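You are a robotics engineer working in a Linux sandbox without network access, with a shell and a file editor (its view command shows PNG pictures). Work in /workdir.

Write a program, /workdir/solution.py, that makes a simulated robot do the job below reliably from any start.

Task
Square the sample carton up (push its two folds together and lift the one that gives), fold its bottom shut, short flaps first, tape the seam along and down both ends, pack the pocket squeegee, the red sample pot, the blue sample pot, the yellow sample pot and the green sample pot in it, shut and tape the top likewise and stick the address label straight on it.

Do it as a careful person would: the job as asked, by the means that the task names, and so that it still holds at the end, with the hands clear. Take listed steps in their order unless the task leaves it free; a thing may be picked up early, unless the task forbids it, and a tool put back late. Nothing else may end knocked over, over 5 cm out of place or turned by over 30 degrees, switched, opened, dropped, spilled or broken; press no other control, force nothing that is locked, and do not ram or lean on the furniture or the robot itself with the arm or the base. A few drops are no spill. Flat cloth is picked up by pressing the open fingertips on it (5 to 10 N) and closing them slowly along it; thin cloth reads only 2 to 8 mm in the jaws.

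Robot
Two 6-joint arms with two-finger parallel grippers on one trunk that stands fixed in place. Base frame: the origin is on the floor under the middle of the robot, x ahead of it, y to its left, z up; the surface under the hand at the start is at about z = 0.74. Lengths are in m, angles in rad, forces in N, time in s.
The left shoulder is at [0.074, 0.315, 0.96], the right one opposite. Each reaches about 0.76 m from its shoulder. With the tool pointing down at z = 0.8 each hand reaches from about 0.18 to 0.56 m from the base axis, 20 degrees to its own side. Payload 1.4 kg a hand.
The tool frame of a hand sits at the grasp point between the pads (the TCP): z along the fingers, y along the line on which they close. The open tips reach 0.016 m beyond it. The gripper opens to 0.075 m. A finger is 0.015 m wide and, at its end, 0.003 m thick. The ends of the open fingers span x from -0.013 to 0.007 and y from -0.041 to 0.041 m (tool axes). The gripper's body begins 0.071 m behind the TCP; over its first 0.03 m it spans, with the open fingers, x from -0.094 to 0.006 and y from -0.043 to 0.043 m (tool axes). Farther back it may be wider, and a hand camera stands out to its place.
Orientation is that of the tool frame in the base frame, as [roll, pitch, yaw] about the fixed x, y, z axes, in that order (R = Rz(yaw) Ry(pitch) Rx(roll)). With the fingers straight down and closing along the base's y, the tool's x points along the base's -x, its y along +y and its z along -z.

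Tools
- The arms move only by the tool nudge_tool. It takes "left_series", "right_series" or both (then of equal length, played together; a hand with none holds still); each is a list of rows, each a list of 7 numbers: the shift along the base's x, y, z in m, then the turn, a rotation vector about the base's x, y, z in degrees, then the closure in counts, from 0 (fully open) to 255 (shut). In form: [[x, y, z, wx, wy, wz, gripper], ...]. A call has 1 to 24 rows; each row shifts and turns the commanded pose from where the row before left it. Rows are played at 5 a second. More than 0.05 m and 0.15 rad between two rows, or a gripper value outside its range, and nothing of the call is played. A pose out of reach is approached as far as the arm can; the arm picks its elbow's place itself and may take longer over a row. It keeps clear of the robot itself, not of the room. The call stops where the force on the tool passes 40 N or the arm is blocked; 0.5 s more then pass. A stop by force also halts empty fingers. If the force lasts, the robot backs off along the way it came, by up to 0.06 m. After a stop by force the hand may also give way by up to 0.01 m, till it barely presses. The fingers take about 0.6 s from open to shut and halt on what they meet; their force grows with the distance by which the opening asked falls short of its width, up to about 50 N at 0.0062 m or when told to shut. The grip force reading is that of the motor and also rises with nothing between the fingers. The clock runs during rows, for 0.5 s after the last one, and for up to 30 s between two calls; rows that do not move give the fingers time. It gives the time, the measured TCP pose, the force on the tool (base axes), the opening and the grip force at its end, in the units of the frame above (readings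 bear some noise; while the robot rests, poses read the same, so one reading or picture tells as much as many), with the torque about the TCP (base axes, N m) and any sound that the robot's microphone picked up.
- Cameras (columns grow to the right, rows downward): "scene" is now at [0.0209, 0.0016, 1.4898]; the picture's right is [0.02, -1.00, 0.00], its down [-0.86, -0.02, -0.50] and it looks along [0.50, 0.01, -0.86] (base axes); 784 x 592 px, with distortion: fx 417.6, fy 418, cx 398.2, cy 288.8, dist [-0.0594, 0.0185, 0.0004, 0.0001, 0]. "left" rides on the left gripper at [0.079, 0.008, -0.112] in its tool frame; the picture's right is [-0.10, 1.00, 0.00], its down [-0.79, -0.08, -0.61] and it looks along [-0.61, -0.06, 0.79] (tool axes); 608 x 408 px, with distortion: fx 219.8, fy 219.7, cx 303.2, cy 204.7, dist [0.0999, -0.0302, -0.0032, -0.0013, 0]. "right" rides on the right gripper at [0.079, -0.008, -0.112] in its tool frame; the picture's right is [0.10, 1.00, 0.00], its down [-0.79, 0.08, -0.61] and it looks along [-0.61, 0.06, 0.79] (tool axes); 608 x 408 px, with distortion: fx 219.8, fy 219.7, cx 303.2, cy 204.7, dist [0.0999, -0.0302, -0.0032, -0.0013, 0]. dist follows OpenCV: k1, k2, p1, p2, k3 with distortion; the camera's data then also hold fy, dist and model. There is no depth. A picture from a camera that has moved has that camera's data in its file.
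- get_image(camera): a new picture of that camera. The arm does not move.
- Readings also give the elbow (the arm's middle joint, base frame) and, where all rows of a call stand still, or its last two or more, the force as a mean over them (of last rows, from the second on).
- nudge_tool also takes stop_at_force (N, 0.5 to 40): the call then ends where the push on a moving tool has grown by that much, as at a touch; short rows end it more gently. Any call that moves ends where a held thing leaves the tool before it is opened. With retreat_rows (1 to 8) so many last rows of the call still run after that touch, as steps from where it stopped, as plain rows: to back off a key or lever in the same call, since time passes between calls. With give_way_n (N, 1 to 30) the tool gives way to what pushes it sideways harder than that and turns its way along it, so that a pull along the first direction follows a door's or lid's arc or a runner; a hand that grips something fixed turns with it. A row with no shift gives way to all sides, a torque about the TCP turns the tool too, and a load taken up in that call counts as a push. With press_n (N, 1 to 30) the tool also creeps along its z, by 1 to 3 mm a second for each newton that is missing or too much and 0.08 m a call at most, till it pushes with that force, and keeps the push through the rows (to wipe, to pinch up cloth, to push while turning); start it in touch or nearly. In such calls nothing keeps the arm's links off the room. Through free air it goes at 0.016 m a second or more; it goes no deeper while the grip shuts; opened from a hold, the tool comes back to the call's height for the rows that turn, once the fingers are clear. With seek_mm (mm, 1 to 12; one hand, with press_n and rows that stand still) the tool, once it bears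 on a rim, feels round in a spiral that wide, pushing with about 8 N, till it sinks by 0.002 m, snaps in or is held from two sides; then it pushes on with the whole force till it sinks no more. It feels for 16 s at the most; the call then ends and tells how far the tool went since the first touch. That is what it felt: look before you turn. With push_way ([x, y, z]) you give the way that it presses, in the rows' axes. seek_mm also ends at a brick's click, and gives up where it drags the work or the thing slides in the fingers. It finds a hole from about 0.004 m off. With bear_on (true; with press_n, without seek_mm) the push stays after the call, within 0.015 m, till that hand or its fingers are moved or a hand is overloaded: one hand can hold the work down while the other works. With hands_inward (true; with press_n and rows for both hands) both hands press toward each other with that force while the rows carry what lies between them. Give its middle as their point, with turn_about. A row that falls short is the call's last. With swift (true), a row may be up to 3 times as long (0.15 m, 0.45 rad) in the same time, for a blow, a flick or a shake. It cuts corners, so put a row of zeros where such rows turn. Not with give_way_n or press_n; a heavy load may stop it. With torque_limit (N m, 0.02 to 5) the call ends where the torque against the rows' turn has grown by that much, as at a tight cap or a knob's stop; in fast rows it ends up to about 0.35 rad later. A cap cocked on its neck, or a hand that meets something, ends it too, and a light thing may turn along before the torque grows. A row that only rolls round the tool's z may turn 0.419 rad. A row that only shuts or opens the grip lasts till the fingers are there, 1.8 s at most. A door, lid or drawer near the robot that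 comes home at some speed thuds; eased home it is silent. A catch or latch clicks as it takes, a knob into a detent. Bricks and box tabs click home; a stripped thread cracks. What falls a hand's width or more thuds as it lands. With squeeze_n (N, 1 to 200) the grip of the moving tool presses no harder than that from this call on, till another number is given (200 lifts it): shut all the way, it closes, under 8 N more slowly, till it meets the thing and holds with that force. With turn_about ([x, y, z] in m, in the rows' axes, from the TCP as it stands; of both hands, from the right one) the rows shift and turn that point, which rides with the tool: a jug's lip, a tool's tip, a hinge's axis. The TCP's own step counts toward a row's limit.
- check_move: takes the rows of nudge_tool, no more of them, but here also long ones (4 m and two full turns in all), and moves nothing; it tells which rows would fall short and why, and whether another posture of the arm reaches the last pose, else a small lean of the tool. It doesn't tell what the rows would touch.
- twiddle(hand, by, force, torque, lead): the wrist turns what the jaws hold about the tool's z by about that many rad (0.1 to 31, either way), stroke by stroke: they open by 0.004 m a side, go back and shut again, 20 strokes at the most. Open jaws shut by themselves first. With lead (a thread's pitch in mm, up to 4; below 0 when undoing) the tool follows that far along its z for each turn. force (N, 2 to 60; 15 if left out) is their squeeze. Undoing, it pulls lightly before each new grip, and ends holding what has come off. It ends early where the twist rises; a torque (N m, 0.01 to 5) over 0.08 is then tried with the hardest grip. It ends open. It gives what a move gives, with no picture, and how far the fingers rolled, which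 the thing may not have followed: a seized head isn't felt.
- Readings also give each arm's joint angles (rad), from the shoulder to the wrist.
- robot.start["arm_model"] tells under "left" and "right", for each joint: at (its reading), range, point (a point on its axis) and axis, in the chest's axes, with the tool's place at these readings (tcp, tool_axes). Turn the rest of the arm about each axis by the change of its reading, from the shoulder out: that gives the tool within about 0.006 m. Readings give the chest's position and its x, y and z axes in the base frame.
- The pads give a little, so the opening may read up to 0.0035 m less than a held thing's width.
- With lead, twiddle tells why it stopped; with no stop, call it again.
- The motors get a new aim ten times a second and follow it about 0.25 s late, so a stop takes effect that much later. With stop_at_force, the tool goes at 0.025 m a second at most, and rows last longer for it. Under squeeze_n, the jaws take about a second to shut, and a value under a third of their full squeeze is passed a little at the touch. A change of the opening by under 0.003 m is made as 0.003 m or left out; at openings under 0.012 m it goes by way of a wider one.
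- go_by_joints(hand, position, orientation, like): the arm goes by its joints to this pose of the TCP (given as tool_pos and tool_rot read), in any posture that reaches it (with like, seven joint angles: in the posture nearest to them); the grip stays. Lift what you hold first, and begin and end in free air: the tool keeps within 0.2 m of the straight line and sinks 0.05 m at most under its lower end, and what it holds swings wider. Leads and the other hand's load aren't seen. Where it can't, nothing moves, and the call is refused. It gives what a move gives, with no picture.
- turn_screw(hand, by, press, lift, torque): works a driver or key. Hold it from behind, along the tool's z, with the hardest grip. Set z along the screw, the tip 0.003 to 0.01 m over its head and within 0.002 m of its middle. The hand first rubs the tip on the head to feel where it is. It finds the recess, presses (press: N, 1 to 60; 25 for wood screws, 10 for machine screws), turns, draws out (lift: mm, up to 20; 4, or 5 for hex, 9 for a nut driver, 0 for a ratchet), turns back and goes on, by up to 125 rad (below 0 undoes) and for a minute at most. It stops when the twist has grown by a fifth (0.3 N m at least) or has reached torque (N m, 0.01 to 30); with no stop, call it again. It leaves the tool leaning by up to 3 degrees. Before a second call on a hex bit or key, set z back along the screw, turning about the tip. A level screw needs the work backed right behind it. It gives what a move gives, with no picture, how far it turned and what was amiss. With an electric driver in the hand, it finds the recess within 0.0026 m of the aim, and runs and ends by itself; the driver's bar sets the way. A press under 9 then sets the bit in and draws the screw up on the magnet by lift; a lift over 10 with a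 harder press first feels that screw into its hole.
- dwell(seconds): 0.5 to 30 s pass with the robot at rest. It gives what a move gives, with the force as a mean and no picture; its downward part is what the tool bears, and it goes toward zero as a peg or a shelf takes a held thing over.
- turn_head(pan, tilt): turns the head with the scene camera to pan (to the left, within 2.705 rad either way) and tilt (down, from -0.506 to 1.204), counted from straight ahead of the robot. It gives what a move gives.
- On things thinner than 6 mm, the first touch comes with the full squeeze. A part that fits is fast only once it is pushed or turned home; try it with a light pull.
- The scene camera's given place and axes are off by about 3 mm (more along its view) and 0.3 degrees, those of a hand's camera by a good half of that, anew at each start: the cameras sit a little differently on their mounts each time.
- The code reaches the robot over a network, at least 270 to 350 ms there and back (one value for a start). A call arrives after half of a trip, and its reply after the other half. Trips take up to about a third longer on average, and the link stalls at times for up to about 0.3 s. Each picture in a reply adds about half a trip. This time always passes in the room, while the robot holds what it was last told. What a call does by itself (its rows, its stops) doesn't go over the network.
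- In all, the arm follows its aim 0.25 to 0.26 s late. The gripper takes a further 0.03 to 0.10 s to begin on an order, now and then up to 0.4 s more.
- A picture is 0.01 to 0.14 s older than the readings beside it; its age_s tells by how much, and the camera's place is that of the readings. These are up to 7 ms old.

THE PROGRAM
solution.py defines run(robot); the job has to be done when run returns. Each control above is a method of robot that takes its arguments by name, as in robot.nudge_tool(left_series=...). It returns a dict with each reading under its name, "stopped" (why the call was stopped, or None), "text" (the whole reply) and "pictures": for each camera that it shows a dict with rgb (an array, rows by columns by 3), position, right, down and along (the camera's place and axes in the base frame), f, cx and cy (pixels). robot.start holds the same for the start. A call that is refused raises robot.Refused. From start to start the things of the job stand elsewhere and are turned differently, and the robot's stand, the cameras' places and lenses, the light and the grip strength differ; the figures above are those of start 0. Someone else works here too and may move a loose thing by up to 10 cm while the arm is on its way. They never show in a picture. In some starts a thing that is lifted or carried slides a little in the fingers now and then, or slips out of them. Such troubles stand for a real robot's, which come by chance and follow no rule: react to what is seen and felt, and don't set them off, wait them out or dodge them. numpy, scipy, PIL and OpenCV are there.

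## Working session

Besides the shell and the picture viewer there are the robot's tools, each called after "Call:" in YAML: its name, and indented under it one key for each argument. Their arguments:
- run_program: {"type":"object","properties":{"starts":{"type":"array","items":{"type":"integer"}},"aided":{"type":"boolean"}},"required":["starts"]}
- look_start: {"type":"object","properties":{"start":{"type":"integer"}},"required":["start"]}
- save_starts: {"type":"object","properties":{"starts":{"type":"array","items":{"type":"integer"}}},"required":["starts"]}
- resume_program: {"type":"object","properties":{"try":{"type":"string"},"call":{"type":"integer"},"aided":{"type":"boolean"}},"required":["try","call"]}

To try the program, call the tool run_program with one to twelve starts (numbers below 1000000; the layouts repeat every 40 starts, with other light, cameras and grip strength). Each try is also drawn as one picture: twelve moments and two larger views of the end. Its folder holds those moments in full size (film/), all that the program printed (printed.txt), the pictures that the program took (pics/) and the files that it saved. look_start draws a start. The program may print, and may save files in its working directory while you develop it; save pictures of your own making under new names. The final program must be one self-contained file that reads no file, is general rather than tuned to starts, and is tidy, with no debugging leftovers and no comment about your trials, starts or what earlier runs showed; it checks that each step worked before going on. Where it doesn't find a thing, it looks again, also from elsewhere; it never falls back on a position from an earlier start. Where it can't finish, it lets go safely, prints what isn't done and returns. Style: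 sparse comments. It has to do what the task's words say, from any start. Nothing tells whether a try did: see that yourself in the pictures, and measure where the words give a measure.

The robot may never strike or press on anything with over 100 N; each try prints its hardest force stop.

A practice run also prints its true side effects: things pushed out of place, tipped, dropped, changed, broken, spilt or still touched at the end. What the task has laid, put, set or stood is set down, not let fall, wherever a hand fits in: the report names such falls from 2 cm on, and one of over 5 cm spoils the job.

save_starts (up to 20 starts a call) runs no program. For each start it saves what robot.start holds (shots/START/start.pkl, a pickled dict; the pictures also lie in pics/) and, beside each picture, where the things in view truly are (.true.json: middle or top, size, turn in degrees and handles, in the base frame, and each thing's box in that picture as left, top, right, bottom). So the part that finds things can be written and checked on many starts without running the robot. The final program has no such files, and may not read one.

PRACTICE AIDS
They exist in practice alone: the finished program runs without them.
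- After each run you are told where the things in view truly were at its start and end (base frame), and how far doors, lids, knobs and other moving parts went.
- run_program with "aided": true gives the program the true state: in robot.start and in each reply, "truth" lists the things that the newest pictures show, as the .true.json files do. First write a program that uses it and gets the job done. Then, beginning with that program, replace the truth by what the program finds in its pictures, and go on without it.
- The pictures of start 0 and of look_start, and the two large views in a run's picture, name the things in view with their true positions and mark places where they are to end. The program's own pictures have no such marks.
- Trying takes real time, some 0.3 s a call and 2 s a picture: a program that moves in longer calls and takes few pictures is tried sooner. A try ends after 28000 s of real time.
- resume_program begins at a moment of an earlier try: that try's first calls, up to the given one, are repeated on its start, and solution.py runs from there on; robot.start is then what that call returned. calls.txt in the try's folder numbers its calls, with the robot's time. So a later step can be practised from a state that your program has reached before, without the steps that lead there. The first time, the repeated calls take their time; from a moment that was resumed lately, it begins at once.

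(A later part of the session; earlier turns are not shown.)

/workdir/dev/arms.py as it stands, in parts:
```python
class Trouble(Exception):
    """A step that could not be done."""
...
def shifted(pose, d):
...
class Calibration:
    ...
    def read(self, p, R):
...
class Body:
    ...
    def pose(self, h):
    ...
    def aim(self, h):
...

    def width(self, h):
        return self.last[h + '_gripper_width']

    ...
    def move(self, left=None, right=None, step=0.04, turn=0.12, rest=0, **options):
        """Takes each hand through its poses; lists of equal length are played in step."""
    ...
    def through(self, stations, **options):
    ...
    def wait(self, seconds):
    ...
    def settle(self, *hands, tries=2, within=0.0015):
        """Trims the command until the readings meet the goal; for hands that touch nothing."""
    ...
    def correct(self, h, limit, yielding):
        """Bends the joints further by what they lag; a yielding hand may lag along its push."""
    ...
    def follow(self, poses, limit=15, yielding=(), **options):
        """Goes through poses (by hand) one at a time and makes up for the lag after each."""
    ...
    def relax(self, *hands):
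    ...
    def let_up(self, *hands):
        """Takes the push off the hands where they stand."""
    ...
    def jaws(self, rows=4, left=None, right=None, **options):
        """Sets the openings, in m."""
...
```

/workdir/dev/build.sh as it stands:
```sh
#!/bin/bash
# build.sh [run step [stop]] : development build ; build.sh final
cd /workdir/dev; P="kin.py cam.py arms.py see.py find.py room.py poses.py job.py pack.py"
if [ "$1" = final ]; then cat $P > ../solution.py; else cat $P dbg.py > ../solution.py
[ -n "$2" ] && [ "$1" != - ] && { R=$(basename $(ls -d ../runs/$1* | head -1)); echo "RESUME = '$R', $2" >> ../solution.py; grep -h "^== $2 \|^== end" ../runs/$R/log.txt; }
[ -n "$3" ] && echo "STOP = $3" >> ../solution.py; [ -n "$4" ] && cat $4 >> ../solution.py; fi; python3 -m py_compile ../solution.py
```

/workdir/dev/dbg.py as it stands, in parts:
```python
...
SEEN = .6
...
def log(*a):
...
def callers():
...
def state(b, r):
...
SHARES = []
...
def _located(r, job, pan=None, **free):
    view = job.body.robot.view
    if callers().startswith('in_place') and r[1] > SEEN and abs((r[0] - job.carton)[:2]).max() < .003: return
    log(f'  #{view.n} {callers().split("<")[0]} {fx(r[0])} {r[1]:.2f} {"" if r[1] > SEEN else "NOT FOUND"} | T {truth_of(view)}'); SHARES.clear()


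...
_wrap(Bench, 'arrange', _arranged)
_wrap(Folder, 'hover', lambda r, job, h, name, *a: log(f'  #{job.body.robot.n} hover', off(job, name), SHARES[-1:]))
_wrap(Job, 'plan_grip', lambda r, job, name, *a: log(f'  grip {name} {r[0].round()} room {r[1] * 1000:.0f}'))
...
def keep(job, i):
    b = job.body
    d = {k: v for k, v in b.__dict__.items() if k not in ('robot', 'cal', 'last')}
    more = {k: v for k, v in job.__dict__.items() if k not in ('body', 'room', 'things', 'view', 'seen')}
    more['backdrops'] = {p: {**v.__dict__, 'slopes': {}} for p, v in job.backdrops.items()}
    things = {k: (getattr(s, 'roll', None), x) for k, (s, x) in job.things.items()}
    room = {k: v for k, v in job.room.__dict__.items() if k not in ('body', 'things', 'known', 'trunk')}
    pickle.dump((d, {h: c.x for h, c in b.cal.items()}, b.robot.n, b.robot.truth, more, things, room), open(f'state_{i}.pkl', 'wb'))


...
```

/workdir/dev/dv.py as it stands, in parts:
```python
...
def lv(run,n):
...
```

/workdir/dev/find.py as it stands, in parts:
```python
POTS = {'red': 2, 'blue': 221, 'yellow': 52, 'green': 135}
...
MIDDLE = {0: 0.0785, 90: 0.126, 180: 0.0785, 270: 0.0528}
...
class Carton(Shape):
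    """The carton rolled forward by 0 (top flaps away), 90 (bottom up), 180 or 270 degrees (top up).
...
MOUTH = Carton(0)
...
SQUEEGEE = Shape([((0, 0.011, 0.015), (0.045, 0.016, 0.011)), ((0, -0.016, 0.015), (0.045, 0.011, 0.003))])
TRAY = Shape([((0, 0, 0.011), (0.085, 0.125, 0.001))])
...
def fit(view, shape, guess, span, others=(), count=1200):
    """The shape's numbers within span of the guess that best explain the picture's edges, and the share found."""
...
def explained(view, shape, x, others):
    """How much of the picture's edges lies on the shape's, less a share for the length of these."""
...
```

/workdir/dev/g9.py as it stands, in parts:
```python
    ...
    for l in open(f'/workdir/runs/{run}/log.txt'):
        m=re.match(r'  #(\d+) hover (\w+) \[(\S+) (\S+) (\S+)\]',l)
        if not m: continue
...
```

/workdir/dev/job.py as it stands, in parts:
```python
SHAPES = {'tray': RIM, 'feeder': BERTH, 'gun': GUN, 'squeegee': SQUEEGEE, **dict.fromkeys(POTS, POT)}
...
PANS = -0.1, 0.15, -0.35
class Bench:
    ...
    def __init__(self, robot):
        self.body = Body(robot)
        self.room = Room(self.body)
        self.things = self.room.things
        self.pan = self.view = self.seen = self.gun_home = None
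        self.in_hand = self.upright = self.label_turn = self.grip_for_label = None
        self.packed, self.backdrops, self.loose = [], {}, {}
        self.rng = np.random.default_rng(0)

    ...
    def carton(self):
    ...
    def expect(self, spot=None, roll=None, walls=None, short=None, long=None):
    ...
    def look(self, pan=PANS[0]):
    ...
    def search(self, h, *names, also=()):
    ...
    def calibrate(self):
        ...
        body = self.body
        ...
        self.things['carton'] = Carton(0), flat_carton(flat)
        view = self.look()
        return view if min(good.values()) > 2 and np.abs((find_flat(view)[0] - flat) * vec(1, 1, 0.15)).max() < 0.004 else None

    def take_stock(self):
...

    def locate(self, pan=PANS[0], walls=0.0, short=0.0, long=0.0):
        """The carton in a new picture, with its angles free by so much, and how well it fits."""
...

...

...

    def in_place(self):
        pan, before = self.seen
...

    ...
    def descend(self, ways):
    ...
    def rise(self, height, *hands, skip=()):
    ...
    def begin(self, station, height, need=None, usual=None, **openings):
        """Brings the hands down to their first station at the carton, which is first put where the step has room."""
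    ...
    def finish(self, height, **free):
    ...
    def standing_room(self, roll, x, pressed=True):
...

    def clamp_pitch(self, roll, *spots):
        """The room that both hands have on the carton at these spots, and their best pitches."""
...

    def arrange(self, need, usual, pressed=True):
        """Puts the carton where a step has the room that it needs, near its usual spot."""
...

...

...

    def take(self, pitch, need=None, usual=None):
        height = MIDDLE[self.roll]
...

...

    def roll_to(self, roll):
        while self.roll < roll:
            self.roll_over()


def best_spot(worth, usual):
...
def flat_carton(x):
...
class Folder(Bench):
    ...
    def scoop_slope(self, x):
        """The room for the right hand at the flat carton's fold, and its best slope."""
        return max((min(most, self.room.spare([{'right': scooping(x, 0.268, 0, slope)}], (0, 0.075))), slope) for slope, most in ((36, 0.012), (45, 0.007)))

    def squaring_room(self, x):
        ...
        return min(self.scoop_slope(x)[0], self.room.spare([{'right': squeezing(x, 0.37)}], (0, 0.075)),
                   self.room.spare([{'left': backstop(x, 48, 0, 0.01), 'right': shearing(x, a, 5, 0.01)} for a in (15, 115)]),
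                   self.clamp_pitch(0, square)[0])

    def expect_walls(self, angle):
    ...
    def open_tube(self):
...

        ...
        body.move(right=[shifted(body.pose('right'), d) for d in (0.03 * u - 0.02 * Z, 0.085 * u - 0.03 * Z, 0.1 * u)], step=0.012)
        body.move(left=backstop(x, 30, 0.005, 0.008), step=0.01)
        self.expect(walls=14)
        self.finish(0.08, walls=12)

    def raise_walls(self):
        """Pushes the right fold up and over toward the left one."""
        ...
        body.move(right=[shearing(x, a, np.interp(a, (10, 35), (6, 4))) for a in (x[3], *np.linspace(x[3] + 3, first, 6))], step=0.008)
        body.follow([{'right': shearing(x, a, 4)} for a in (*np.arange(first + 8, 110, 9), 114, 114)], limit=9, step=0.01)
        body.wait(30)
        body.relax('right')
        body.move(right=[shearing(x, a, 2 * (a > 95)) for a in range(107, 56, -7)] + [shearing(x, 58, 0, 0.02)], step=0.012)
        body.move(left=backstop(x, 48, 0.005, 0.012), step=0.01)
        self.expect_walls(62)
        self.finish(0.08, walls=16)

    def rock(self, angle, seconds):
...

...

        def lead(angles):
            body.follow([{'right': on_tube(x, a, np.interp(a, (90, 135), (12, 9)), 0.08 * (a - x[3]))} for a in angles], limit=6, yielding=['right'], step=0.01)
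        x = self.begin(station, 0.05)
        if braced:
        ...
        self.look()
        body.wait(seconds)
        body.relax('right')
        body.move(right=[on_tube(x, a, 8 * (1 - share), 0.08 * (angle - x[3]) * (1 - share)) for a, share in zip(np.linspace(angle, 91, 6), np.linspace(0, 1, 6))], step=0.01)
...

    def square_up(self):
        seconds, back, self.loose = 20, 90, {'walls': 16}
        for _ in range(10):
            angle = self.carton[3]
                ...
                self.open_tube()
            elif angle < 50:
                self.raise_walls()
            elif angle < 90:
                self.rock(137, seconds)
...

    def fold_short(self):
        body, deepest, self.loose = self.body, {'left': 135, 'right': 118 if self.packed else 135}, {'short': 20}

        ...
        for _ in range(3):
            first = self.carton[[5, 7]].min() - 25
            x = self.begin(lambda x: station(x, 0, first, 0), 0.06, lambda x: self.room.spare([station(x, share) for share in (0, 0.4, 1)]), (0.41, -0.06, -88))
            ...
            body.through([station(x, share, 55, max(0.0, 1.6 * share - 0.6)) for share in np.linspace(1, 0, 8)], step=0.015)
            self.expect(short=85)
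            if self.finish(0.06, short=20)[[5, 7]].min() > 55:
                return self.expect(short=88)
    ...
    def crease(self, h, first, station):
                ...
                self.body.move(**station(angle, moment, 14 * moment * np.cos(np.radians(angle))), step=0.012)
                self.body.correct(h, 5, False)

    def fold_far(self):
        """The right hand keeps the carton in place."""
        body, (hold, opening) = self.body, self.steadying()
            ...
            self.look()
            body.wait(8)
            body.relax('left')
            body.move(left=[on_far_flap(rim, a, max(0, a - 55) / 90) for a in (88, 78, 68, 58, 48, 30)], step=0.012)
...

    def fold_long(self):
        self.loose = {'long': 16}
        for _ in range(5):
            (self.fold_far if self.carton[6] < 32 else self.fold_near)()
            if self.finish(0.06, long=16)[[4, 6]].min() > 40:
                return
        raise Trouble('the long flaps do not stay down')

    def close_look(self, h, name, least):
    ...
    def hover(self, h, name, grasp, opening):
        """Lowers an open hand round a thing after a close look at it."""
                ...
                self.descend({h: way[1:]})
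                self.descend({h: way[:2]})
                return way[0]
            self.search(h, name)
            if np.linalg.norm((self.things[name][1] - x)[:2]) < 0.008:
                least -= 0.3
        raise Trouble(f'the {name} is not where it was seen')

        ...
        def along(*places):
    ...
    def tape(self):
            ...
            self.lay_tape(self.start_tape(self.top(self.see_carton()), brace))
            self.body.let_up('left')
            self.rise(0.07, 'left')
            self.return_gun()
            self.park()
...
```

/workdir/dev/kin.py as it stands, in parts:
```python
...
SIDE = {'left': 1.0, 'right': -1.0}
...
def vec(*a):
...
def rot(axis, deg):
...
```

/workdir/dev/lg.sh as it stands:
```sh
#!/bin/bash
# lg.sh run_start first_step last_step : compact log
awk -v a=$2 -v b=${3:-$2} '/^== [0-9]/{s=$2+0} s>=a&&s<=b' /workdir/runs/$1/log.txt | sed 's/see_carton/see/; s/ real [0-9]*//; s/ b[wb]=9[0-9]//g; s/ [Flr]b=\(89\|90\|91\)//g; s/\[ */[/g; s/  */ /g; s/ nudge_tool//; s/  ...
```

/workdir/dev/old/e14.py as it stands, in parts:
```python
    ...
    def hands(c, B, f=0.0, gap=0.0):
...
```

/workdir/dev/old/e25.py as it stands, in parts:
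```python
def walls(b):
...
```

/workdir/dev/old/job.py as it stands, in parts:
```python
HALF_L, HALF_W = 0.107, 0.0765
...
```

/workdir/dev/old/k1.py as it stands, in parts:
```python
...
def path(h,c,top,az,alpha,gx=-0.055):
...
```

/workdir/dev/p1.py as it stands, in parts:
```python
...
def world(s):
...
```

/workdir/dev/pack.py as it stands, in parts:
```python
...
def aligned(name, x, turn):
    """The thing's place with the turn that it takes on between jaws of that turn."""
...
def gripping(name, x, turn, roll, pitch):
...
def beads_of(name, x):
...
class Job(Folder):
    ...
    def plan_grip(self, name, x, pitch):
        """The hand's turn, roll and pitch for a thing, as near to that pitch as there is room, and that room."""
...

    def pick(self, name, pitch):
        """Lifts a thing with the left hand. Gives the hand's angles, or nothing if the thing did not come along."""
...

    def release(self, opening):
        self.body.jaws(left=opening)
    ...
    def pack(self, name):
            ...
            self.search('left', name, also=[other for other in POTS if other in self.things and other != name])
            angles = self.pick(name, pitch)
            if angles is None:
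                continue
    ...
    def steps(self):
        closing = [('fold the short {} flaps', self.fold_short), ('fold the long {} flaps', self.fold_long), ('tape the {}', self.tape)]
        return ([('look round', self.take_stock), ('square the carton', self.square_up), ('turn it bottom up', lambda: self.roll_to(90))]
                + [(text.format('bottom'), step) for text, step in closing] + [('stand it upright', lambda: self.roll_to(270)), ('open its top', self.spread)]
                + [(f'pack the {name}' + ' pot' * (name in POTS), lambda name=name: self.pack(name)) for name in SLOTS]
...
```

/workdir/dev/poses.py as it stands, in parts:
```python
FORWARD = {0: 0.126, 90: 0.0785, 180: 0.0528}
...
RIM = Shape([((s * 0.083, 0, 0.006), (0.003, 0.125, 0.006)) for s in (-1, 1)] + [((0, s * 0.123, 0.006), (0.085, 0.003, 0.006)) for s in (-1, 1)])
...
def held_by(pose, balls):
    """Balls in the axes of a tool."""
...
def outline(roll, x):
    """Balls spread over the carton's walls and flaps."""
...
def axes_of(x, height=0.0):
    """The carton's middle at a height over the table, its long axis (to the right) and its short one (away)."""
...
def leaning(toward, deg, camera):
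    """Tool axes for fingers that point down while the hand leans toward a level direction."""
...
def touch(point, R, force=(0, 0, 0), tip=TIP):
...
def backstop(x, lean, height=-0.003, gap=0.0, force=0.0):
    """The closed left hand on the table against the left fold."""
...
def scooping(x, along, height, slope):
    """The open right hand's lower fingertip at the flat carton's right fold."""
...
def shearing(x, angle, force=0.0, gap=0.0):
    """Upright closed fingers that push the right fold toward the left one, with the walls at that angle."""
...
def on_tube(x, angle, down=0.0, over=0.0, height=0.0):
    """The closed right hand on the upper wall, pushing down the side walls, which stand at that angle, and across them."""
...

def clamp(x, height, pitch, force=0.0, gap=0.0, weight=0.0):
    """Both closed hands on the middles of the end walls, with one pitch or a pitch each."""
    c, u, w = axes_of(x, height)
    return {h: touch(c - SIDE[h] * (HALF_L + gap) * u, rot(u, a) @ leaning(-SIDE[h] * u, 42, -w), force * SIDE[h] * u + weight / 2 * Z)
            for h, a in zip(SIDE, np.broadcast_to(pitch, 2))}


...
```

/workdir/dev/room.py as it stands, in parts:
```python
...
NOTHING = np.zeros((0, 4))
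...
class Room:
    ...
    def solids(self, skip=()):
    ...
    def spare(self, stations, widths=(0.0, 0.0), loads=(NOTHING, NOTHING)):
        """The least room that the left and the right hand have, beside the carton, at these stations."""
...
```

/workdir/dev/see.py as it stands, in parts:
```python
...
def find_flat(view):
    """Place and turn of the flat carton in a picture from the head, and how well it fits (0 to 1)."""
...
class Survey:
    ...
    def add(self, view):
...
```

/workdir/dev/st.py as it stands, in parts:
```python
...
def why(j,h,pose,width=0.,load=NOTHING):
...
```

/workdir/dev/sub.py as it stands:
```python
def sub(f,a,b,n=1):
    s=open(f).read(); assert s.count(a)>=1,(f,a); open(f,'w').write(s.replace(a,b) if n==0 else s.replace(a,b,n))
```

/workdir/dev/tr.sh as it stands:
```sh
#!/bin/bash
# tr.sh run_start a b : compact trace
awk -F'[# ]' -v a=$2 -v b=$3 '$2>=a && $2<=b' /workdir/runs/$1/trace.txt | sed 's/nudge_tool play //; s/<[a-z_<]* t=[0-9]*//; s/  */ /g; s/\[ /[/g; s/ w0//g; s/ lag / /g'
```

```bash
cd /workdir/dev && cp job.py job_071.py.bak && cp pack.py pack_071.py.bak && cat > ed1.py <<'EOF'
from sub import sub
# clamp with twist
sub('poses.py', '''def clamp(x, height, pitch, force=0.0, gap=0.0, weight=0.0):
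    """Both closed hands on the middles of the end walls, with one pitch or a pitch each."""
    c, u, w = axes_of(x, height)
    return {h: touch(c - SIDE[h] * (HALF_L + gap) * u, rot(u, a) @ leaning(-SIDE[h] * u, 42, -w), force * SIDE[h] * u + weight / 2 * Z)
            for h, a in zip(SIDE, np.broadcast_to(pitch, 2))}
''', '''def clamp(x, height, stance, force=0.0, gap=0.0, weight=0.0):
    """Both closed hands on the middles of the end walls. The stance is a pitch and a turn, for both or for each."""
    c, u, w = axes_of(x, height)
    return {h: touch(c - SIDE[h] * (HALF_L + gap) * u, rot(Z, turn) @ rot(u, pitch) @ leaning(-SIDE[h] * u, 42, -w),
                     force * SIDE[h] * u + weight / 2 * Z)
            for h, (pitch, turn) in zip(SIDE, np.broadcast_to(stance, (2, 2)))}
''')
s = open('job.py').read()
a, b = s.index('    def clamp_pitch('), s.index('    def arrange(')
s = s[:a] + '''    def clamp_room(self, roll, *spots, askew=False):
        """The room that both hands have on the carton at these spots, and their best stances."""
        best = dict.fromkeys(SIDE, (-1.0, (0, 0)))
        for turn, pitch, h in product((0, -8, 8, -16, 16) if askew else (0,), (30, 45, 15, 58, 0, -15, 70), SIDE):
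            if best[h][0] < (0.004 if turn else 0.012):
                room = self.room.spare([{h: clamp(x, MIDDLE[roll], (pitch, turn), 0, 0.018)[h]} for x in spots])
                best[h] = max(best[h], (room - 0.0003 * abs(turn), (pitch, turn)))
        rooms, stances = zip(*best.values())
        return min(rooms), stances

''' + s[b:]
a, b = s.index('    def take(self'), s.index('    def roll_to(')
s = s[:a] + '''    def take(self, stance, need=None, usual=None):
        height = MIDDLE[self.roll]

        def station(x):
            if self.room.spare([clamp(x, height, stance(x), 0, 0.015)]) < -0.012:
                raise Trouble('the hands have no room at the carton')
            return clamp(x, height, stance(x), 0, 0.02)
        x = self.begin(station, 0.08, need, usual)
        self.body.through([clamp(x, height, stance(x), force) for force in (0, self.clamp_force())], step=0.008, rest=2)
        return x, stance(x)

    def clamp_force(self):
        return 10 if self.packed else 6

    def convey(self, stations, **pace):
        """Moves the clamped carton a stretch at a time, as long as it keeps the hands apart."""
        body = self.body
        for k in range(0, len(stations), 2):
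            body.through(stations[k:k + 2], **pace)
            felt, meant = (np.linalg.norm(where('left')[0] - where('right')[0]) for where in (body.pose, body.aim))
            if felt < meant - 0.02:
                raise Trouble('the carton slipped from the hands')

    def put(self, spot, roll, stance):
        height = MIDDLE[roll]
        self.body.through([clamp(spot, height - 0.002, stance, self.clamp_force()), clamp(spot, height, stance),
                           clamp(spot, height, stance, 0, 0.022)], step=0.008)
        self.expect(spot, roll)
        self.finish(0.08, **self.loose)

    def carry(self, goal):
        """Carries the carton toward a spot, as far as the hands have room without a new hold."""
        def hold(*spots):
            return self.clamp_room(self.roll, *spots, askew=self.clamp_room(self.roll, self.carton)[0] < 0.003)
        x = self.carton[:3]
        enough = min(0.008, hold(x)[0], hold(goal)[0]) - 0.002
        spot = next((y for y in np.linspace(goal, x, 4)[:3] if hold(x, y)[0] > enough), (x + goal) / 2)
        x, stance = self.take(lambda x: hold(x, spot)[1])
        height, force, weight = MIDDLE[self.roll] + 0.018, self.clamp_force(), 0.6 * len(self.packed)
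        self.convey([clamp(y, height, stance, force, weight=weight) for y in np.linspace(x[:3], spot, 6)], step=0.012, turn=0.05)
        self.put(spot, self.roll, stance)

    def roll_over(self):
        """Turns the carton a quarter turn forward between both hands."""
        roll, below, ahead, usual = self.roll, MIDDLE[self.roll], FORWARD[self.roll], vec(0.41, -0.06, -90)

        def station(spot, share, force=0.0):
            a = np.radians(88 * share)
            height = below * np.cos(a) + ahead * np.sin(a) + np.interp(share, (0, 0.7, 1), (0.02, 0.016, 0.006))
            return clamp(x[:3] + min(1.0, 2 * share) * (spot - x[:3]), height, (first - 88 * share, 0), force)

        def taking_room(x, stance=(66, 0)):
            return self.room.spare([clamp(x, below, stance, 0, 0.015)])

        def worth(spot):
            load = held_by(clamp(x, below, (first, 0))['left'], outline(roll, x))
            room = min(self.room.spare([station(spot, share) for share in (0.25, 0.5, 0.75)], loads=(load, NOTHING)),
                       self.room.spare([clamp(spot, ahead, (first - 88, 0), 0, 0.015)]),
                       self.standing_room(roll + 90, np.r_[spot, x[3:]]), self.clamp_room(roll + 90, spot)[0])
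            return min(room, 0.012) - 0.0007 * (((spot - usual) / vec(0.05, 0.05, 8)) ** 2).sum()
        self.loose = {}
        x, (first, _) = self.take(lambda x: max(((66, 0), (58, 0), (73, 0)), key=lambda s: min(0.01, taking_room(x, s))), taking_room, usual)
        spot = best_spot(worth, usual)
        self.loose = {'walls': 8 * (roll == 0), 'former': self.things['carton']}
        self.expect(spot, roll + 90, short=0, long=0)
        self.convey([station(spot, share, 6) for share in np.linspace(0, 1, 14)], step=0.02, turn=0.08)
        self.put(spot, roll + 90, (first - 88, 0))

''' + s[b:]
s = s.replace('clamp_pitch', 'clamp_room')
open('job.py', 'w').write(s)
sub('dbg.py', 'clamp_pitch', 'clamp_room')
sub('job.py', 'self.clamp_room(self.roll, self.carton)[0] < -0.008', 'self.clamp_room(self.roll, self.carton, askew=True)[0] < -0.008')
sub('job.py', '''        while self.roll < roll:
            self.roll_over()
''', '''        for _ in range(5):
            if self.roll == roll:
                return
            self.roll_over()
        raise Trouble('the carton does not turn over')
''')
s = open('job.py').read()
a, b = s.index('    def locate('), s.index('    def in_place(')
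s = s[:a] + '''    def locate(self, pan, walls=0.0, short=0.0, long=0.0, former=None):
        """The carton in a new picture and how well it fits. Its angles are free by so much; it may lie as it formerly did."""
        view, (shape, x) = self.look(pan), self.things['carton']
        if x[3] < 3 and not walls:
            flat, share = find_flat(view)
            return shape, flat_carton(flat), share + 0.06
        view.backdrop = self.backdrops[pan]
        others, angles = self.room.solids(['carton']), vec(walls, long, short, long, short)

        def likely(shape, guess):
            rough = fit(view, shape, guess, (0.12, 0.12, 35, walls, 0, 0, 0, 0), others, 7200)[0]
            return shape, *fit(view, shape, rough, (0.012, 0.012, 5, *angles), others)
        states = [x]
        if walls and not shape.roll:
            states += [np.r_[x[:3], angle, x[4:]] for angle in (10, 35, 60, 88) if abs(angle - x[3]) > 12]
        for flap in np.flatnonzero(angles[1:]) + 4:
            states += [np.where(np.arange(8) == flap, angle, y) for y in states for angle in (5, 50) if abs(angle - x[flap]) > 22]
        fits = [(shape, *fit(view, shape, x, (0.025, 0.025, 10, *angles), others, 2400 if any(angles) else 1200))]
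        fits += [likely(shape, y) for y in states] + ([likely(*former)] if former else [])
        trust = [(1.03 if y is fits[0][1] else 1) * (1.08 if abs(y - x)[3:].max() < 22 else 1) for _, y, _ in fits]
        shape, x, share = fits[np.argmax(np.multiply(trust, [explained(view, s, y, others) for s, y, _ in fits]))]
        if walls and x[3] > 45 and not shape.roll:
            x = fit(view, MOUTH, x, (0, 0, 0, *angles), others, 200)[0]
        return shape, x, share

    def see_carton(self, **free):
        sightings = []
        for pan in PANS:
            sightings.append((*self.locate(pan, **free), pan, self.view))
            if sightings[-1][2] > 0.6:
                break
        shape, x, share, *seen = max(sightings, key=lambda sighting: sighting[2])
        if share < 0.48:
            raise Trouble('the carton is not as it should be')
        self.things['carton'], self.seen = (shape, x), seen
        return x

''' + s[b:]
open('job.py', 'w').write(s)
sub('dbg.py', '''    view = job.body.robot.view
    if callers().startswith('in_place') and r[1] > SEEN and abs((r[0] - job.carton)[:2]).max() < .003: return
''', '''    view = job.body.robot.view
    if r[0].roll != job.roll: log('  ** roll is', r[0].roll)
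    r = r[1:]
''')
# squaring
sub('job.py', "self.room.spare([{'right': scooping(x, 0.268, 0, slope)}], (0, 0.075))", "self.room.spare([{'right': scooping(x, along, 0, slope)} for along in (0.268, 0.238)], (0, 0.075))")
sub('job.py', "[{'left': backstop(x, 48, 0, 0.01), 'right': shearing(x, a, 5, 0.01)} for a in (15, 115)]", "[{'left': backstop(x, lean, 0, 0.01), 'right': shearing(x, a, 5, 0.01)} for lean, a in ((48, 15), (54, 120))]")
sub('job.py', """        body.move(left=backstop(x, 30, 0.005, 0.008), step=0.01)
""", """        body.let_up('left')
        body.move(left=shifted(body.aim('left'), 0.008 * (Z - u)), step=0.01)
""")
sub('job.py', """(*np.arange(first + 8, 110, 9), 114, 114)], limit=9, step=0.01)
""", """np.arange(first + 8, 110, 9)], limit=9, step=0.01)
        body.move(left=backstop(x, 54, gap=-0.002), step=0.006)
        body.follow([{'right': shearing(x, a, 4)} for a in (114, 121, 121)], limit=9, step=0.01)
        self.look()
""")
sub('job.py', "for a in range(107, 56, -7)] + [shearing(x, 58, 0, 0.02)]", "for a in range(114, 60, -7)] + [shearing(x, 63, 0, 0.02)]")
sub('job.py', "self.expect_walls(62)", "self.expect_walls(68)")
sub('job.py', """            body.follow([{'right': on_tube(x, a, np.interp(a, (90, 135), (12, 9)), 0.08 * (a - x[3]))} for a in angles], limit=6, yielding=['right'], step=0.01)
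""", """            for a in angles:
                body.follow([{'right': on_tube(x, a, np.interp(a, (90, 135), (12, 9)), 0.08 * (a - x[3]))}], limit=6, yielding=['right'], step=0.01)
                if a < 100 and body.lag('right')[2] < -0.012:
                    raise Trouble('the hand slipped on the upper wall')
""")
sub('job.py', """        seconds, back, self.loose = 20, 90, {'walls': 16}
""", """        seconds, back, least, self.loose = 20, 90, 74, {'walls': 16}
""")
sub('job.py', """            elif angle < 50:
                self.raise_walls()
""", """            elif angle < least:
                self.raise_walls()
                least = 55
""")
sub('arms.py', """    def width(self, h):""", """    def lag(self, h):
        return self.pose(h)[0] - self.aim(h)[0]

    def width(self, h):""")
# flaps
sub('job.py', "first = self.carton[[5, 7]].min() - 25", "first = min(0, *self.carton[[5, 7]]) - 25")
sub('job.py', """            self.look()
            body.wait(30)
            body.through([station(x, share, 55""", """            blocked = max(body.lag(h)[2] for h in SIDE) > 0.012
            body.wait(1 if blocked else 30)
            body.through([station(x, share, 55""")
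sub('job.py', "if self.finish(0.06, short=20)[[5, 7]].min() > 55:", "if self.finish(0.06, short=20)[[5, 7]].min() > 55 and not blocked:")
sub('job.py', "            self.expect(short=85)\n", "            self.expect(walls=np.clip(x[3], 88, 92), short=85)\n")
EOF
python3 ed1.py && ./build.sh - 0 99; cd ../runs; grep -h "hover" 070_*/log.txt 071_*/log.txt | awk '{print $3, $NF}' | tr -d '[]' | sort | awk '{a[$1]=a[$1]" "$2} END{for(k in a) print k, a[k]}' | cut -c1-260
```

```text
gun  0.99 0.99 1.0 1.0 1.0 1.0 1.0 1.0 1.0 1.0 1.01 1.01 1.02 1.02 1.02 1.02 1.03 1.03 1.03 1.03 1.03 1.03 1.04 1.04 1.04 1.05 1.05 1.05 1.05 1.05 1.05 1.05 1.05 1.05 1.06 1.07 1.07 1.07 1.08 1.09 1.09 1.1
squeegee  0.38 0.4 0.42 0.44 0.45 0.45 0.47 0.5 0.56 0.59 0.63 0.64 0.66 0.67 0.69 0.71 0.87 0.89 0.92 0.94 0.94 0.95 0.96 0.97 0.98 0.98 0.98 0.98 0.98 0.98 0.99 0.99 0.99 1.01 1.01 1.06 1.16 1.21
descend<hover<lift_gun  j6 j6 j6 j6 j6 j6
red  0.99 0.99 0.99 1.0 1.0 1.0 1.0 1.0 1.0 1.0 1.0 1.0 1.0 1.0 1.0
yellow  0.94 0.95 0.99 1.0 1.0 1.0 1.0 1.0 1.0 1.0 1.0 1.0
descend<hover<pick  j3 j3 j3 j3 j3 j3 j3 j3 j4
green  0.95 0.96 0.97 0.97 0.99 1.0 1.0 1.0 1.0 1.0 1.0 1.0
blue  0.9 0.98 0.99 0.99 0.99 0.99 0.99 1.0 1.0 1.0 1.0 1.0
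```

```bash
cd /workdir/dev && cat > ed2.py <<'EOF'
from sub import sub
sub('job.py', '''        for _ in range(5):
            if self.roll == roll:
                return
            self.roll_over()
        raise Trouble('the carton does not turn over')
''', '''        while self.roll < roll:
            self.roll_over()
''')
sub('job.py', '''        self.put(spot, roll + 90, (first - 88, 0))
''', '''        self.put(spot, roll + 90, (first - 88, 0))
        if self.roll == roll:
            raise Trouble('the carton falls back')
''')
sub('job.py', '''    def fold_short(self):''', '''    def turn_bottom_up(self):
        if not self.roll:
            self.square_up()
            self.roll_over()

    def stand_upright(self):
        while self.roll < 270:
            self.roll_over()

    def fold_short(self):''')
sub('job.py', '''
    def roll_to(self, roll):
        while self.roll < roll:
            self.roll_over()
''', '')
sub('pack.py', "lambda: self.roll_to(90)", "self.turn_bottom_up")
sub('pack.py', "lambda: self.roll_to(270)", "self.stand_upright")
sub('dbg.py', "SHARES[-1:]", "max(SHARES[-3:])")
EOF
python3 ed2.py; sed -i 's/clamp_pitch/clamp_room/' p1.py; cat > t2.py <<'EOF'
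from st import *
import re
_ex=explained; EX=[]
def explained(v,s,y,o):
    r=_ex(v,s,y,o); EX.append(round(r)); return r
import dv; dv.explained=explained
for run in sys.argv[1:]:
    L=open(f'/workdir/runs/{run}/log.txt').read(); T=open(f'/workdir/runs/{run}/trace.txt').read()
    puts=[int(n) for n in re.findall(r'#(\d+) nudge_tool play put<roll_over',T)]; out=run[-2:]
    sees=[(int(n),t) for n,t in re.findall(r'#(\d+) see_carton .*\| T(.*)',L)]
    for p in puts:
        n,t=next(s for s in sees if s[0]>p); nb=max(int(os.path.basename(f)[:4]) for f in glob.glob(f'/workdir/runs/{run}/v/*scene*') if int(os.path.basename(f)[:4])<p)
        j=state(run,2); v=lv(run,n); r,x=v.things['carton']; r0,x0=lv(run,nb).things['carton']
        j.things['carton']=Carton(r),x; j.look=lambda pan:v; EX.clear()
        s,y,sh=j.locate(-.1,walls=8*(r==90),former=(Carton(r0),x0))
        out+=f' | {r}>{s.roll} {sh:.2f} {max(EX[:2])}/{EX[2]}'+(f' w{y[3]:.0f} {re.findall("[lr]w=(..)",t)[:1]} y{y[2]:.0f}' if r==90 else '')
    print(out,flush=True)
EOF
(./r t2.py 071_start{40,46,47,49,50,55} 070_start{44,51} > /tmp/a.txt 2>&1 &  ./r t2.py 071_start{58,60,61,62,63} 070_start{53,54,57} > /tmp/b.txt 2>&1; wait); cat /tmp/a.txt /tmp/b.txt
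```

```text
40 | 90>90 0.78 855/177 w89 ['90'] y-90 | 180>180 0.89 522/289 | 270>270 0.78 806/332
46 | 90>90 0.83 888/197 w79 ['78'] y-80
47 | 90>90 0.79 850/358 w86 ['85'] y-86 | 180>180 0.90 510/252 | 270>270 0.76 729/380
49 | 90>90 0.84 1136/313 w86 ['86'] y-88 | 180>180 0.86 581/319 | 270>270 0.77 848/428
50 | 90>90 0.82 994/254 w88 ['88'] y-89 | 180>180 0.90 581/322 | 270>270 0.80 635/396
55 | 90>90 0.79 1061/435 w93 ['91'] y-92 | 180>180 0.86 629/375 | 270>270 0.73 877/480
44 | 90>90 0.79 836/213 w88 ['87'] y-89 | 180>180 0.88 464/285 | 270>270 0.76 515/309
51 | 90>90 0.79 1112/344 w90 ['89'] y-90 | 180>180 0.91 569/312 | 270>270 0.81 803/311
58 | 90>0 0.91 222/916 w93 ['93'] y-82
60 | 90>90 0.78 981/432 w91 ['90'] y-91 | 180>180 0.85 659/181 | 270>270 0.66 566/184
61 | 90>90 0.73 835/307 w89 ['89'] y-90 | 180>180 0.89 497/367 | 270>270 0.80 578/331
62 | 90>90 0.78 623/310 w87 [] y-91 | 180>180 0.52 215/114 | 270>270 0.60 305/129
63 | 90>90 0.75 912/273 w89 ['90'] y-90 | 180>180 0.89 563/279 | 270>270 0.70 615/290
53 | 90>90 0.74 1074/448 w90 ['90'] y-90 | 180>180 0.85 521/322 | 270>270 0.67 761/416
54 | 90>90 0.78 1148/133 w92 ['92'] y-92 | 180>180 0.86 615/348 | 270>270 0.71 798/368
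57 | 90>90 0.76 1138/426 w88 ['87'] y-88 | 180>180 0.84 620/178 | 270>270 0.71 667/316
```

```bash
cd /workdir/dev && cat > t3.py <<'EOF'
from st import *
import re
for run in sorted(os.path.basename(d) for d in glob.glob('/workdir/runs/07[01]_*')+glob.glob('/workdir/runs/068_*')):
    L=open(f'/workdir/runs/{run}/log.txt').read()
    if '== 9 ' not in L and run[-2:] not in('40',): continue
    j=state(run,8); out=run[1:3]+':'+run[9:]
    hov=[(int(n),k) for n,k in re.findall(r'#(\d+) hover (\w+)',L) if k!='gun']
    ns=lambda cam:[int(os.path.basename(f)[:4]) for f in glob.glob(f'/workdir/runs/{run}/v/*{cam}*')]
    done=set()
    for n,k in hov:
        if k in done: continue
        done.add(k)
        v=lv(run,max(m for m in ns('scene') if m<n)); j.things.clear(); j.things.update({a:(SHAPES[a] if r is None else Carton(r),x) for a,(r,x) in v.things.items()})
        x0=j.things['tray'][1]; x,sh=fit(v,TRAY,x0,(.03,.03,8),j.room.solids(['tray']),2400); d=x-x0
        out+=f' {sh:.2f}({d[0]*1000:.0f},{d[1]*1000:.0f},{d[2]:.0f})'
        if k=='squeegee':
            v=lv(run,max(m for m in ns('left') if m<n)); x=v.things[k][1]
            out+=' sq%.2f'%max(fit(v,SQUEEGEE,(*x,0),(s,s,6,.008),j.room.solids([k]),2400)[1] for s in (.006,.013,.02))
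    print(out.replace('-0','0').replace('0.','.'),flush=True)
EOF
./r t3.py
```

```text
68:12 .99(0,0,0) sq.97 .99(0,0,0) 1.00(0,-1,0) .99(0,-1,0) .99(0,-1,0)
68:13 .99(0,0,0) sq1.06 1.00(1,0,0) 1.00(1,0,0) 1.00(1,0,0) 1.00(0,0,0)
68:2 1.04(0,0,0) sq.73 1.05(0,0,0) 1.06(0,0,0) 1.05(0,0,0) 1.05(0,0,0)
68:25 1.00(0,0,0) sq.96 .99(0,0,-1) 1.00(0,0,0) .99(0,0,0)
68:33 .99(-3,3,1) sq.98 1.00(1,0,0) 1.00(0,0,0) 1.00(1,0,0) 1.00(0,0,0)
68:5 .99(0,0,0) sq1.04 .99(5,2,1) .97(7,-1,1) .98(7,-2,0) .99(7,-2,0)Traceback (most recent call last):
  File "/workdir/dev/t3.py", line 6, in <module>
    j=state(run,8); out=run[1:3]+':'+run[9:]
  File "/workdir/dev/st.py", line 4, in state
    d,cal,n,truth,more,things,room=pickle.load(open(glob.glob(f'/workdir/runs/{run}*/state_{i}.pkl')[0],'rb'))
                                                    ~~~~~~~~~~~~~~~~~~~~~~~~~~~~~~~~~~~~~~~~~~~~~~~~^^^
IndexError: list index out of range
```

```bash
cd /workdir/dev && sed -i "s|glob.glob('/workdir/runs/07\[01\]_\*')+glob.glob('/workdir/runs/068_\*')|glob.glob('/workdir/runs/07[01]_*')|; s|if '== 9 ' not in L and run\[-2:\] not in('40',): continue|if '== 8 ' not in L: continue|" t3.py && ./r t3.py | sed 's/(0,0,0)//g; s/1\.00/1/g'
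```

```text
70:43 .99(1,1,0) sq1.06 .99(1,0,0) .99(1,1,-1) .99(0,1,0) 1(1,0,0)
70:44 1 sq.99 1 .99(1,-3,-1) 1(2,-3,-1) .99(2,-3,-1)
70:49 .96(0,1,0) sq.92 1(1,0,0)
70:51 .98 sq1.01 .98(0,1,0) .97(1,1,0) .97(0,1,0) .98(0,1,0)
70:53 .98(-1,1,0) sq1.04 .98 1 .98 .99
70:54 .99(-1,-2,0) sq.99 1(-1,-2,0) 1(-1,-3,0) .99(-1,-2,0) 1(-1,-2,0)
70:57 .99(-2,2,0) sq.87 .98 .96(0,1,0) .96(0,1,0) .96(1,1,0)
71:40 .96(28,8,5) sq1.06
71:47 .99(-2,2,0) sq.98 .99(0,1,0) .98(-2,2,0) .97 .98(-2,2,0)
71:49 .99 sq.95 .98(1,0,0) .97(1,1,0) .98(1,1,0) .99(0,1,0)
71:50 1 sq.78
71:55 .95 sq1.01 .98 .99(0,-1,0) .97(1,-3,0) .99(1,-3,0)
71:60 .99(-1,2,0) sq.96 .98(0,1,0) .97(1,1,0) .98(1,1,0) .97(1,1,0)
71:61 1(-5,-10,0) sq.98 .94(16,28,0) .98(1,1,0) .99(-5,-10,1) .97(1,1,0)
71:63 1(1,0,0) sq.99 .99(1,0,0) 1(1,1,0) .99(1,1,0) .98(4,-1,-1)
```

```bash
cd /workdir/dev && cat > ed3.py <<'EOF'
from sub import sub
s = open('pack.py').read()
a, b = s.index('    def pick('), s.index('    def release(')
s = s[:a] + '''    def check_tray(self):
        x, others = self.things['tray'][1], self.room.solids(['tray'])
        fits = (fit(self.view, TRAY, x, (span, span, 200 * span), others, 2400) for span in (0.005, 0.03, 0.1))
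        self.things['tray'] = RIM, next((y for y, share in fits if share > 0.88), x)

    def pick(self, name, pitch):
        """Lifts a thing with the left hand. Gives the hand's angles, or nothing if the thing did not come along."""
        body, plans = self.body, []

        def grasp(x):
            angles, room = self.plan_grip(name, x, pitch)
            if room < -0.008:
                raise Trouble(f'the hand has no room at the {name}')
            plans.append(angles)
            return gripping(name, x, *angles)

        def grips_well():
            return (0.044 if name in POTS else 0.027) < body.width('left') < 0.062
        pose = self.hover('left', name, grasp, 0.068)
        body.jaws(left=0, rows=7, squeeze_n=14)
        if grips_well():
            x = aligned(name, self.things.pop(name)[1], plans[-1][0])
            self.room.held['left'] = held_by(pose, beads_of(name, x))
            self.in_hand, self.upright = (name, plans[-1]), pose[1].T @ rot(Z, x[2])
            self.rise(0.08, 'left', skip=['tray'])
            if grips_well():
                return plans[-1]
            if self.has_hold():
                body.move(left=pose, step=0.012)
        self.release(0.068)
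        self.rise(0.08, 'left', skip=[name])
        return None

    def has_hold(self):
        if self.body.width('left') > 0.012:
            return True
        self.in_hand, self.room.held['left'] = None, NOTHING
        return False

''' + s[b:]
open('pack.py', 'w').write(s)
sub('pack.py', '''            angles = self.pick(name, pitch)
''', '''            self.check_tray()
            angles = self.pick(name, pitch)
''')
sub('job.py', '''                self.descend({h: way[:2]})
                return way[0]
            self.search(h, name)
            if np.linalg.norm((self.things[name][1] - x)[:2]) < 0.008:
                least -= 0.3
''', '''                self.body.move(**{h: way[0]}, step=0.015)
                if self.body.lag(h)[2] < 0.012:
                    self.body.settle(h)
                    return way[0]
                self.rise(0.085, h, skip=[name])
            self.search(h, name)
            if np.linalg.norm((self.things[name][1] - x)[:2]) < 0.008:
                least = max(0.6, least - 0.1)
''')
sub('job.py', '''                self.body.correct(h, 5, False)
''', '''                self.body.correct(h, 5, False)
                if np.linalg.norm(self.body.lag(h)) > 0.035:
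                    raise Trouble('a long flap is blocked')
''')
EOF
python3 ed3.py; cd ../runs; cat > /tmp/l.py <<'EOF'
import re,glob,numpy as np
for key,hand in (('crease<fold_far','l'),('crease<fold_near','r')):
    out=[]
    for f in sorted(glob.glob('07[01]_*/trace.txt')):
        m=[np.linalg.norm([int(v) for v in re.search(r'\| '+hand+r' \[[^\]]*\] lag \[([^\]]*)\]',l)[1].split()]) for l in open(f) if key in l]
        if m: out.append(f'{f[1:3]}:{f[9:11]}={max(m):.0f}')
    print(key,*out)
for key,hand in (('descend<hover<pick','l'),('descend<hover<lift','r')):
    out=[]
    for f in sorted(glob.glob('07[01]_*/trace.txt')):
        m=[int(re.search(r'\| '+hand+r' \[[^\]]*\] lag \[([^\]]*)\]',l)[1].split()[2]) for l in open(f) if key in l]
        if m: out.append(f'{f[9:11]}={max(m)}')
    print(key,*out)
EOF
python3 /tmp/l.py; grep -h " grip " 07[01]_*/log.txt | awk '{print $NF}' | sort -n | uniq -c | head -12 | tr '\n' ' ' | sed 's/  */ /g'
```

```text
crease<fold_far 70:43=9 70:44=9 70:49=7 70:50=72 70:51=10 70:53=8 70:54=12 70:55=34 70:57=10 71:40=7 71:46=73 71:47=10 71:49=9 71:50=6 71:55=11 71:60=11 71:61=10 71:62=9 71:63=11
crease<fold_near 70:43=11 70:44=13 70:49=6 70:51=14 70:53=13 70:54=13 70:55=11 70:57=12 71:40=9 71:47=15 71:49=12 71:50=6 71:55=15 71:60=13 71:61=8 71:62=6 71:63=8
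descend<hover<pick 43=6 44=5 49=9 51=4 53=7 54=7 57=11 40=31 47=2 49=5 50=10 55=4 60=5 61=5 63=5
descend<hover<lift 43=6 44=4 49=4 51=7 53=4 54=6 55=1 57=4 40=3 47=5 49=4 50=4 55=5 60=5 61=5 62=5 63=4
 1 -12 1 -2 1 1 2 2 1 4 5 5 31 6 1 8 1 12 13 13 5 14 7 15 
```

```bash
cd /workdir/dev && cat > ed4.py <<'EOF'
from sub import sub
sub('job.py', '''                if np.linalg.norm(self.body.lag(h)) > 0.035:
''', '''                self.flap_blocked = np.linalg.norm(self.body.lag(h)) > 0.04
                if self.flap_blocked:
''')
sub('job.py', '''    def fold_long(self):
''', '''    def fold_long(self):
        if self.flap_blocked and self.carton[6] < 15:
            self.fold_short()
''')
sub('job.py', "        self.packed, self.backdrops, self.loose = [], {}, {}\n", "        self.packed, self.backdrops, self.loose, self.flap_blocked = [], {}, {}, False\n")
sub('job.py', "            self.look()\n            body.wait(8)\n", "            body.wait(8)\n")
sub('job.py', "        self.look()\n        body.wait(30)\n        body.relax(*SIDE)\n", "        body.wait(30)\n        body.relax(*SIDE)\n")
sub('job.py', "        self.look()\n        body.wait(seconds)\n", "        body.wait(seconds)\n")
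EOF
python3 ed4.py; cat > p7.py <<'EOF'
from p1 import *
for s in map(int,sys.argv[1:]):
    j=world(s); j.slide=lambda spot:j.expect(spot); j.arrange(j.squaring_room,(.38,-.12,-95)); x=j.carton
    r=min(j.squaring_room(x),j.standing_room(0,x))
    if r<.007: print(s,f'{x[0]*1000:.0f},{x[1]*1000:.0f},{x[2]:.0f}: {r*1000:.0f} scoop {j.scoop_slope(x)[0]*1000:.0f}/{j.scoop_slope(x)[1]} back',*[round(1000*j.room.spare([{'left':backstop(x,l,0,.01)}])) for l in (48,54)],f'stand {j.standing_room(0,x)*1000:.0f}',flush=True)
EOF
(./r p7.py $(seq 0 19) > /tmp/a.txt 2>&1 &  ./r p7.py $(seq 20 39) > /tmp/b.txt 2>&1; wait); cat /tmp/a.txt /tmp/b.txt; ./build.sh 071_start62 6 7
```

```text
15 381,-182,-106: 7 scoop 7/45 back 13 7 stand 7
== 6 stand it upright call 398 t=960 real 1256
```

Call:
resume_program:
  try: "071_start62"
  call: 398
  aided: true

```text
start 62: the program crashed; ended at 1063 s after 50 calls; force stops 0; side effects: none; picture: runs/075_start62/film.png
truly, at the start (base frame, m): sample carton middle [0.517, 0.077, 0.742], turned -82.0 degrees; pocket squeegee middle [0.56, 0.3, 0.755], turned 45.0 degrees; sample carton inside top [0.473, 0.071, 0.818], turned -82.0 degrees; red sample pot middle [0.476, 0.331, 0.765], turned 30.0 degrees; blue sample pot middle [0.54, 0.388, 0.765], turned 39.0 degrees; yellow sample pot middle [0.419, 0.395, 0.765], turned 48.0 degrees; green sample pot middle [0.484, 0.452, 0.765], turned 57.0 degrees; address label middle [0.684, -0.35, 0.815], turned -90.0 degrees; sample carton back bottom flap middle [0.451, -0.084, 0.751], turned to 0.0 degrees (shut 90.0, open 0.0); sample carton front bottom flap middle [0.429, 0.064, 0.742], turned to 0.0 degrees (shut 90.0, open 0.0); sample carton right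 bottom flap middle [0.459, -0.113, 0.744], turned to -0.0 degrees (shut 90.0, open 0.0); sample carton left bottom flap middle [0.429, 0.095, 0.748], turned to 0.0 degrees (shut 90.0, open 0.0); sample carton back wall middle [0.539, -0.071, 0.751], turned to 178.0 degrees (shut 90.0, open 0.0); sample carton left wall middle [0.513, 0.107, 0.748], turned to 2.0 degrees (shut 90.0, open 0.0); sample carton back top flap middle [0.627, -0.058, 0.751], turned to 0.0 degrees (shut 90.0, open 0.0); sample carton front top flap middle [0.605, 0.09, 0.742], turned to 0.0 degrees (shut 90.0, open 0.0)
truly, at the end (base frame, m): sample carton middle [0.515, -0.01, 0.792], turned -91.0 degrees; pocket squeegee middle [0.56, 0.3, 0.755], turned 45.0 degrees; sample carton inside top [0.439, -0.009, 0.748], turned -91.0 degrees; red sample pot middle [0.476, 0.331, 0.765], turned 30.0 degrees; blue sample pot middle [0.54, 0.388, 0.765], turned 39.0 degrees; yellow sample pot middle [0.419, 0.395, 0.765], turned 48.0 degrees; green sample pot middle [0.484, 0.452, 0.765], turned 57.0 degrees; address label middle [0.684, -0.35, 0.815], turned -90.0 degrees; goods tray middle [0.508, 0.36, 0.746], turned 42.0 degrees; red tape gun middle [0.563, -0.49, 0.769], turned 32.0 degrees; sample carton right top flap middle [0.438, -0.119, 0.877], turned to 0.5 degrees (shut 90.0, open 0.0)
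truly, parts that move: sample carton back bottom flap turns from 90 (shut) to 0 (open) degrees: 0 at the start, -0.4 to 90.4 on the way, 90.2 at the end; sample carton front bottom flap turns from 90 (shut) to 0 (open) degrees: 0 at the start, -0.3 to 90.4 on the way, 90.2 at the end; sample carton right bottom flap turns from 90 (shut) to 0 (open) degrees: -0 at the start, -0.1 to 150.5 on the way, 89.9 at the end; sample carton left bottom flap turns from 90 (shut) to 0 (open) degrees: 0 at the start, 0 to 150.3 on the way, 89.9 at the end; sample carton back wall turns from 90 (shut) to 0 (open) degrees: 178 at the start, 45 to 178 on the way, 92.6 at the end; sample carton left wall turns from 90 (shut) to 0 (open) degrees: 2 at the start, 2 to 135 on the way, 87.4 at the end; sample carton back top flap turns from 90 (shut) to 0 (open) degrees: 0 at the start, 0 to 2.7 on the way, 0.9 at the end; sample carton front top flap turns from 90 (shut) to 0 (open) degrees: 0 at the start, -1.2 to 3.1 on the way, 1 at the end
Traceback (most recent call last):
  File "solution.py", line 2638, in run
    keep(job, i + 1)
    ~~~~^^^^^^^^^^^^
  File "solution.py", line 2611, in keep
    pickle.dump((d, {h: c.x for h, c in b.cal.items()}, b.robot.n, b.robot.truth, more, things, room), open(f'state_{i}.pkl', 'wb'))
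    ~~~~~~~~~~~^^^^^^^^^^^^^^^^^^^^^^^^^^^^^^^^^^^^^^^^^^^^^^^^^^^^^^^^^^^^^^^^^^^^^^^^^^^^^^^^^^^^^^^^^^^^^^^^^^^^^^^^^^^^^^^^^^^^^
_pickle.PicklingError: Can't pickle <class '<run_path>.Carton'>: import of module '<run_path>' failed
```

```bash
cd /workdir/dev && set -f; W=120 ./lg.sh 075_start62 6 6; cat > t4.py <<'EOF'
from st import *
for run in ('071_start59','071_start40'):
    j=state(run,1); j.slide=lambda spot:j.expect(spot); j.arrange(j.squaring_room,(.38,-.12,-95)); x=j.carton
    print(x[:3], j.squaring_room(x), j.scoop_slope(x), j.standing_room(0,x), [why(j,'left',backstop(x,l,0,.01)) for l in (48,54)], [why(j,'right',scooping(x,a,0,j.scoop_slope(x)[1]),.075) for a in (.268,.238)])
EOF
./r t4.py
```

```text
== 6 stand it upright call 399 t=960
 #413 see [459 -39 -91.2 89.5 90 90 90 90] 0.69 | T rw=87
 arranged [459 -39 -91.2] need 48 stand 25 clamp 83
 #430 see [413 -56 -88.4 89.5 0 0 0 0] 0.88 | T 
 arranged [413 -56 -88.4] need 9 stand 25 clamp 74
 #448 see [439 -12 -88.9 89.5 0 0 0 0] 0.71 | T 
[  0.3226  -0.2461 -96.515 ] 0.007 (0.007, 45) 0.006458258497810762 ['', 'yellow-14:28'] ['gun-37:13', 'slab-15:13 gun-33:20']
[  0.3546  -0.1196 -93.8377] 0.007 (0.007, 45) 0.03011741956202896 ['yellow-25:12 tray-25:21', 'yellow-25:9 green-23:20 tray-25:11'] ['feeder-11:15', 'feeder-11:21']
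```

```bash
cd /workdir/dev && python3 - <<'EOF'
from sub import sub
sub('dbg.py', "'view', 'seen')}", "'view', 'seen', 'loose')}")
EOF
./build.sh - 0 99
```

```text
(no output)
```

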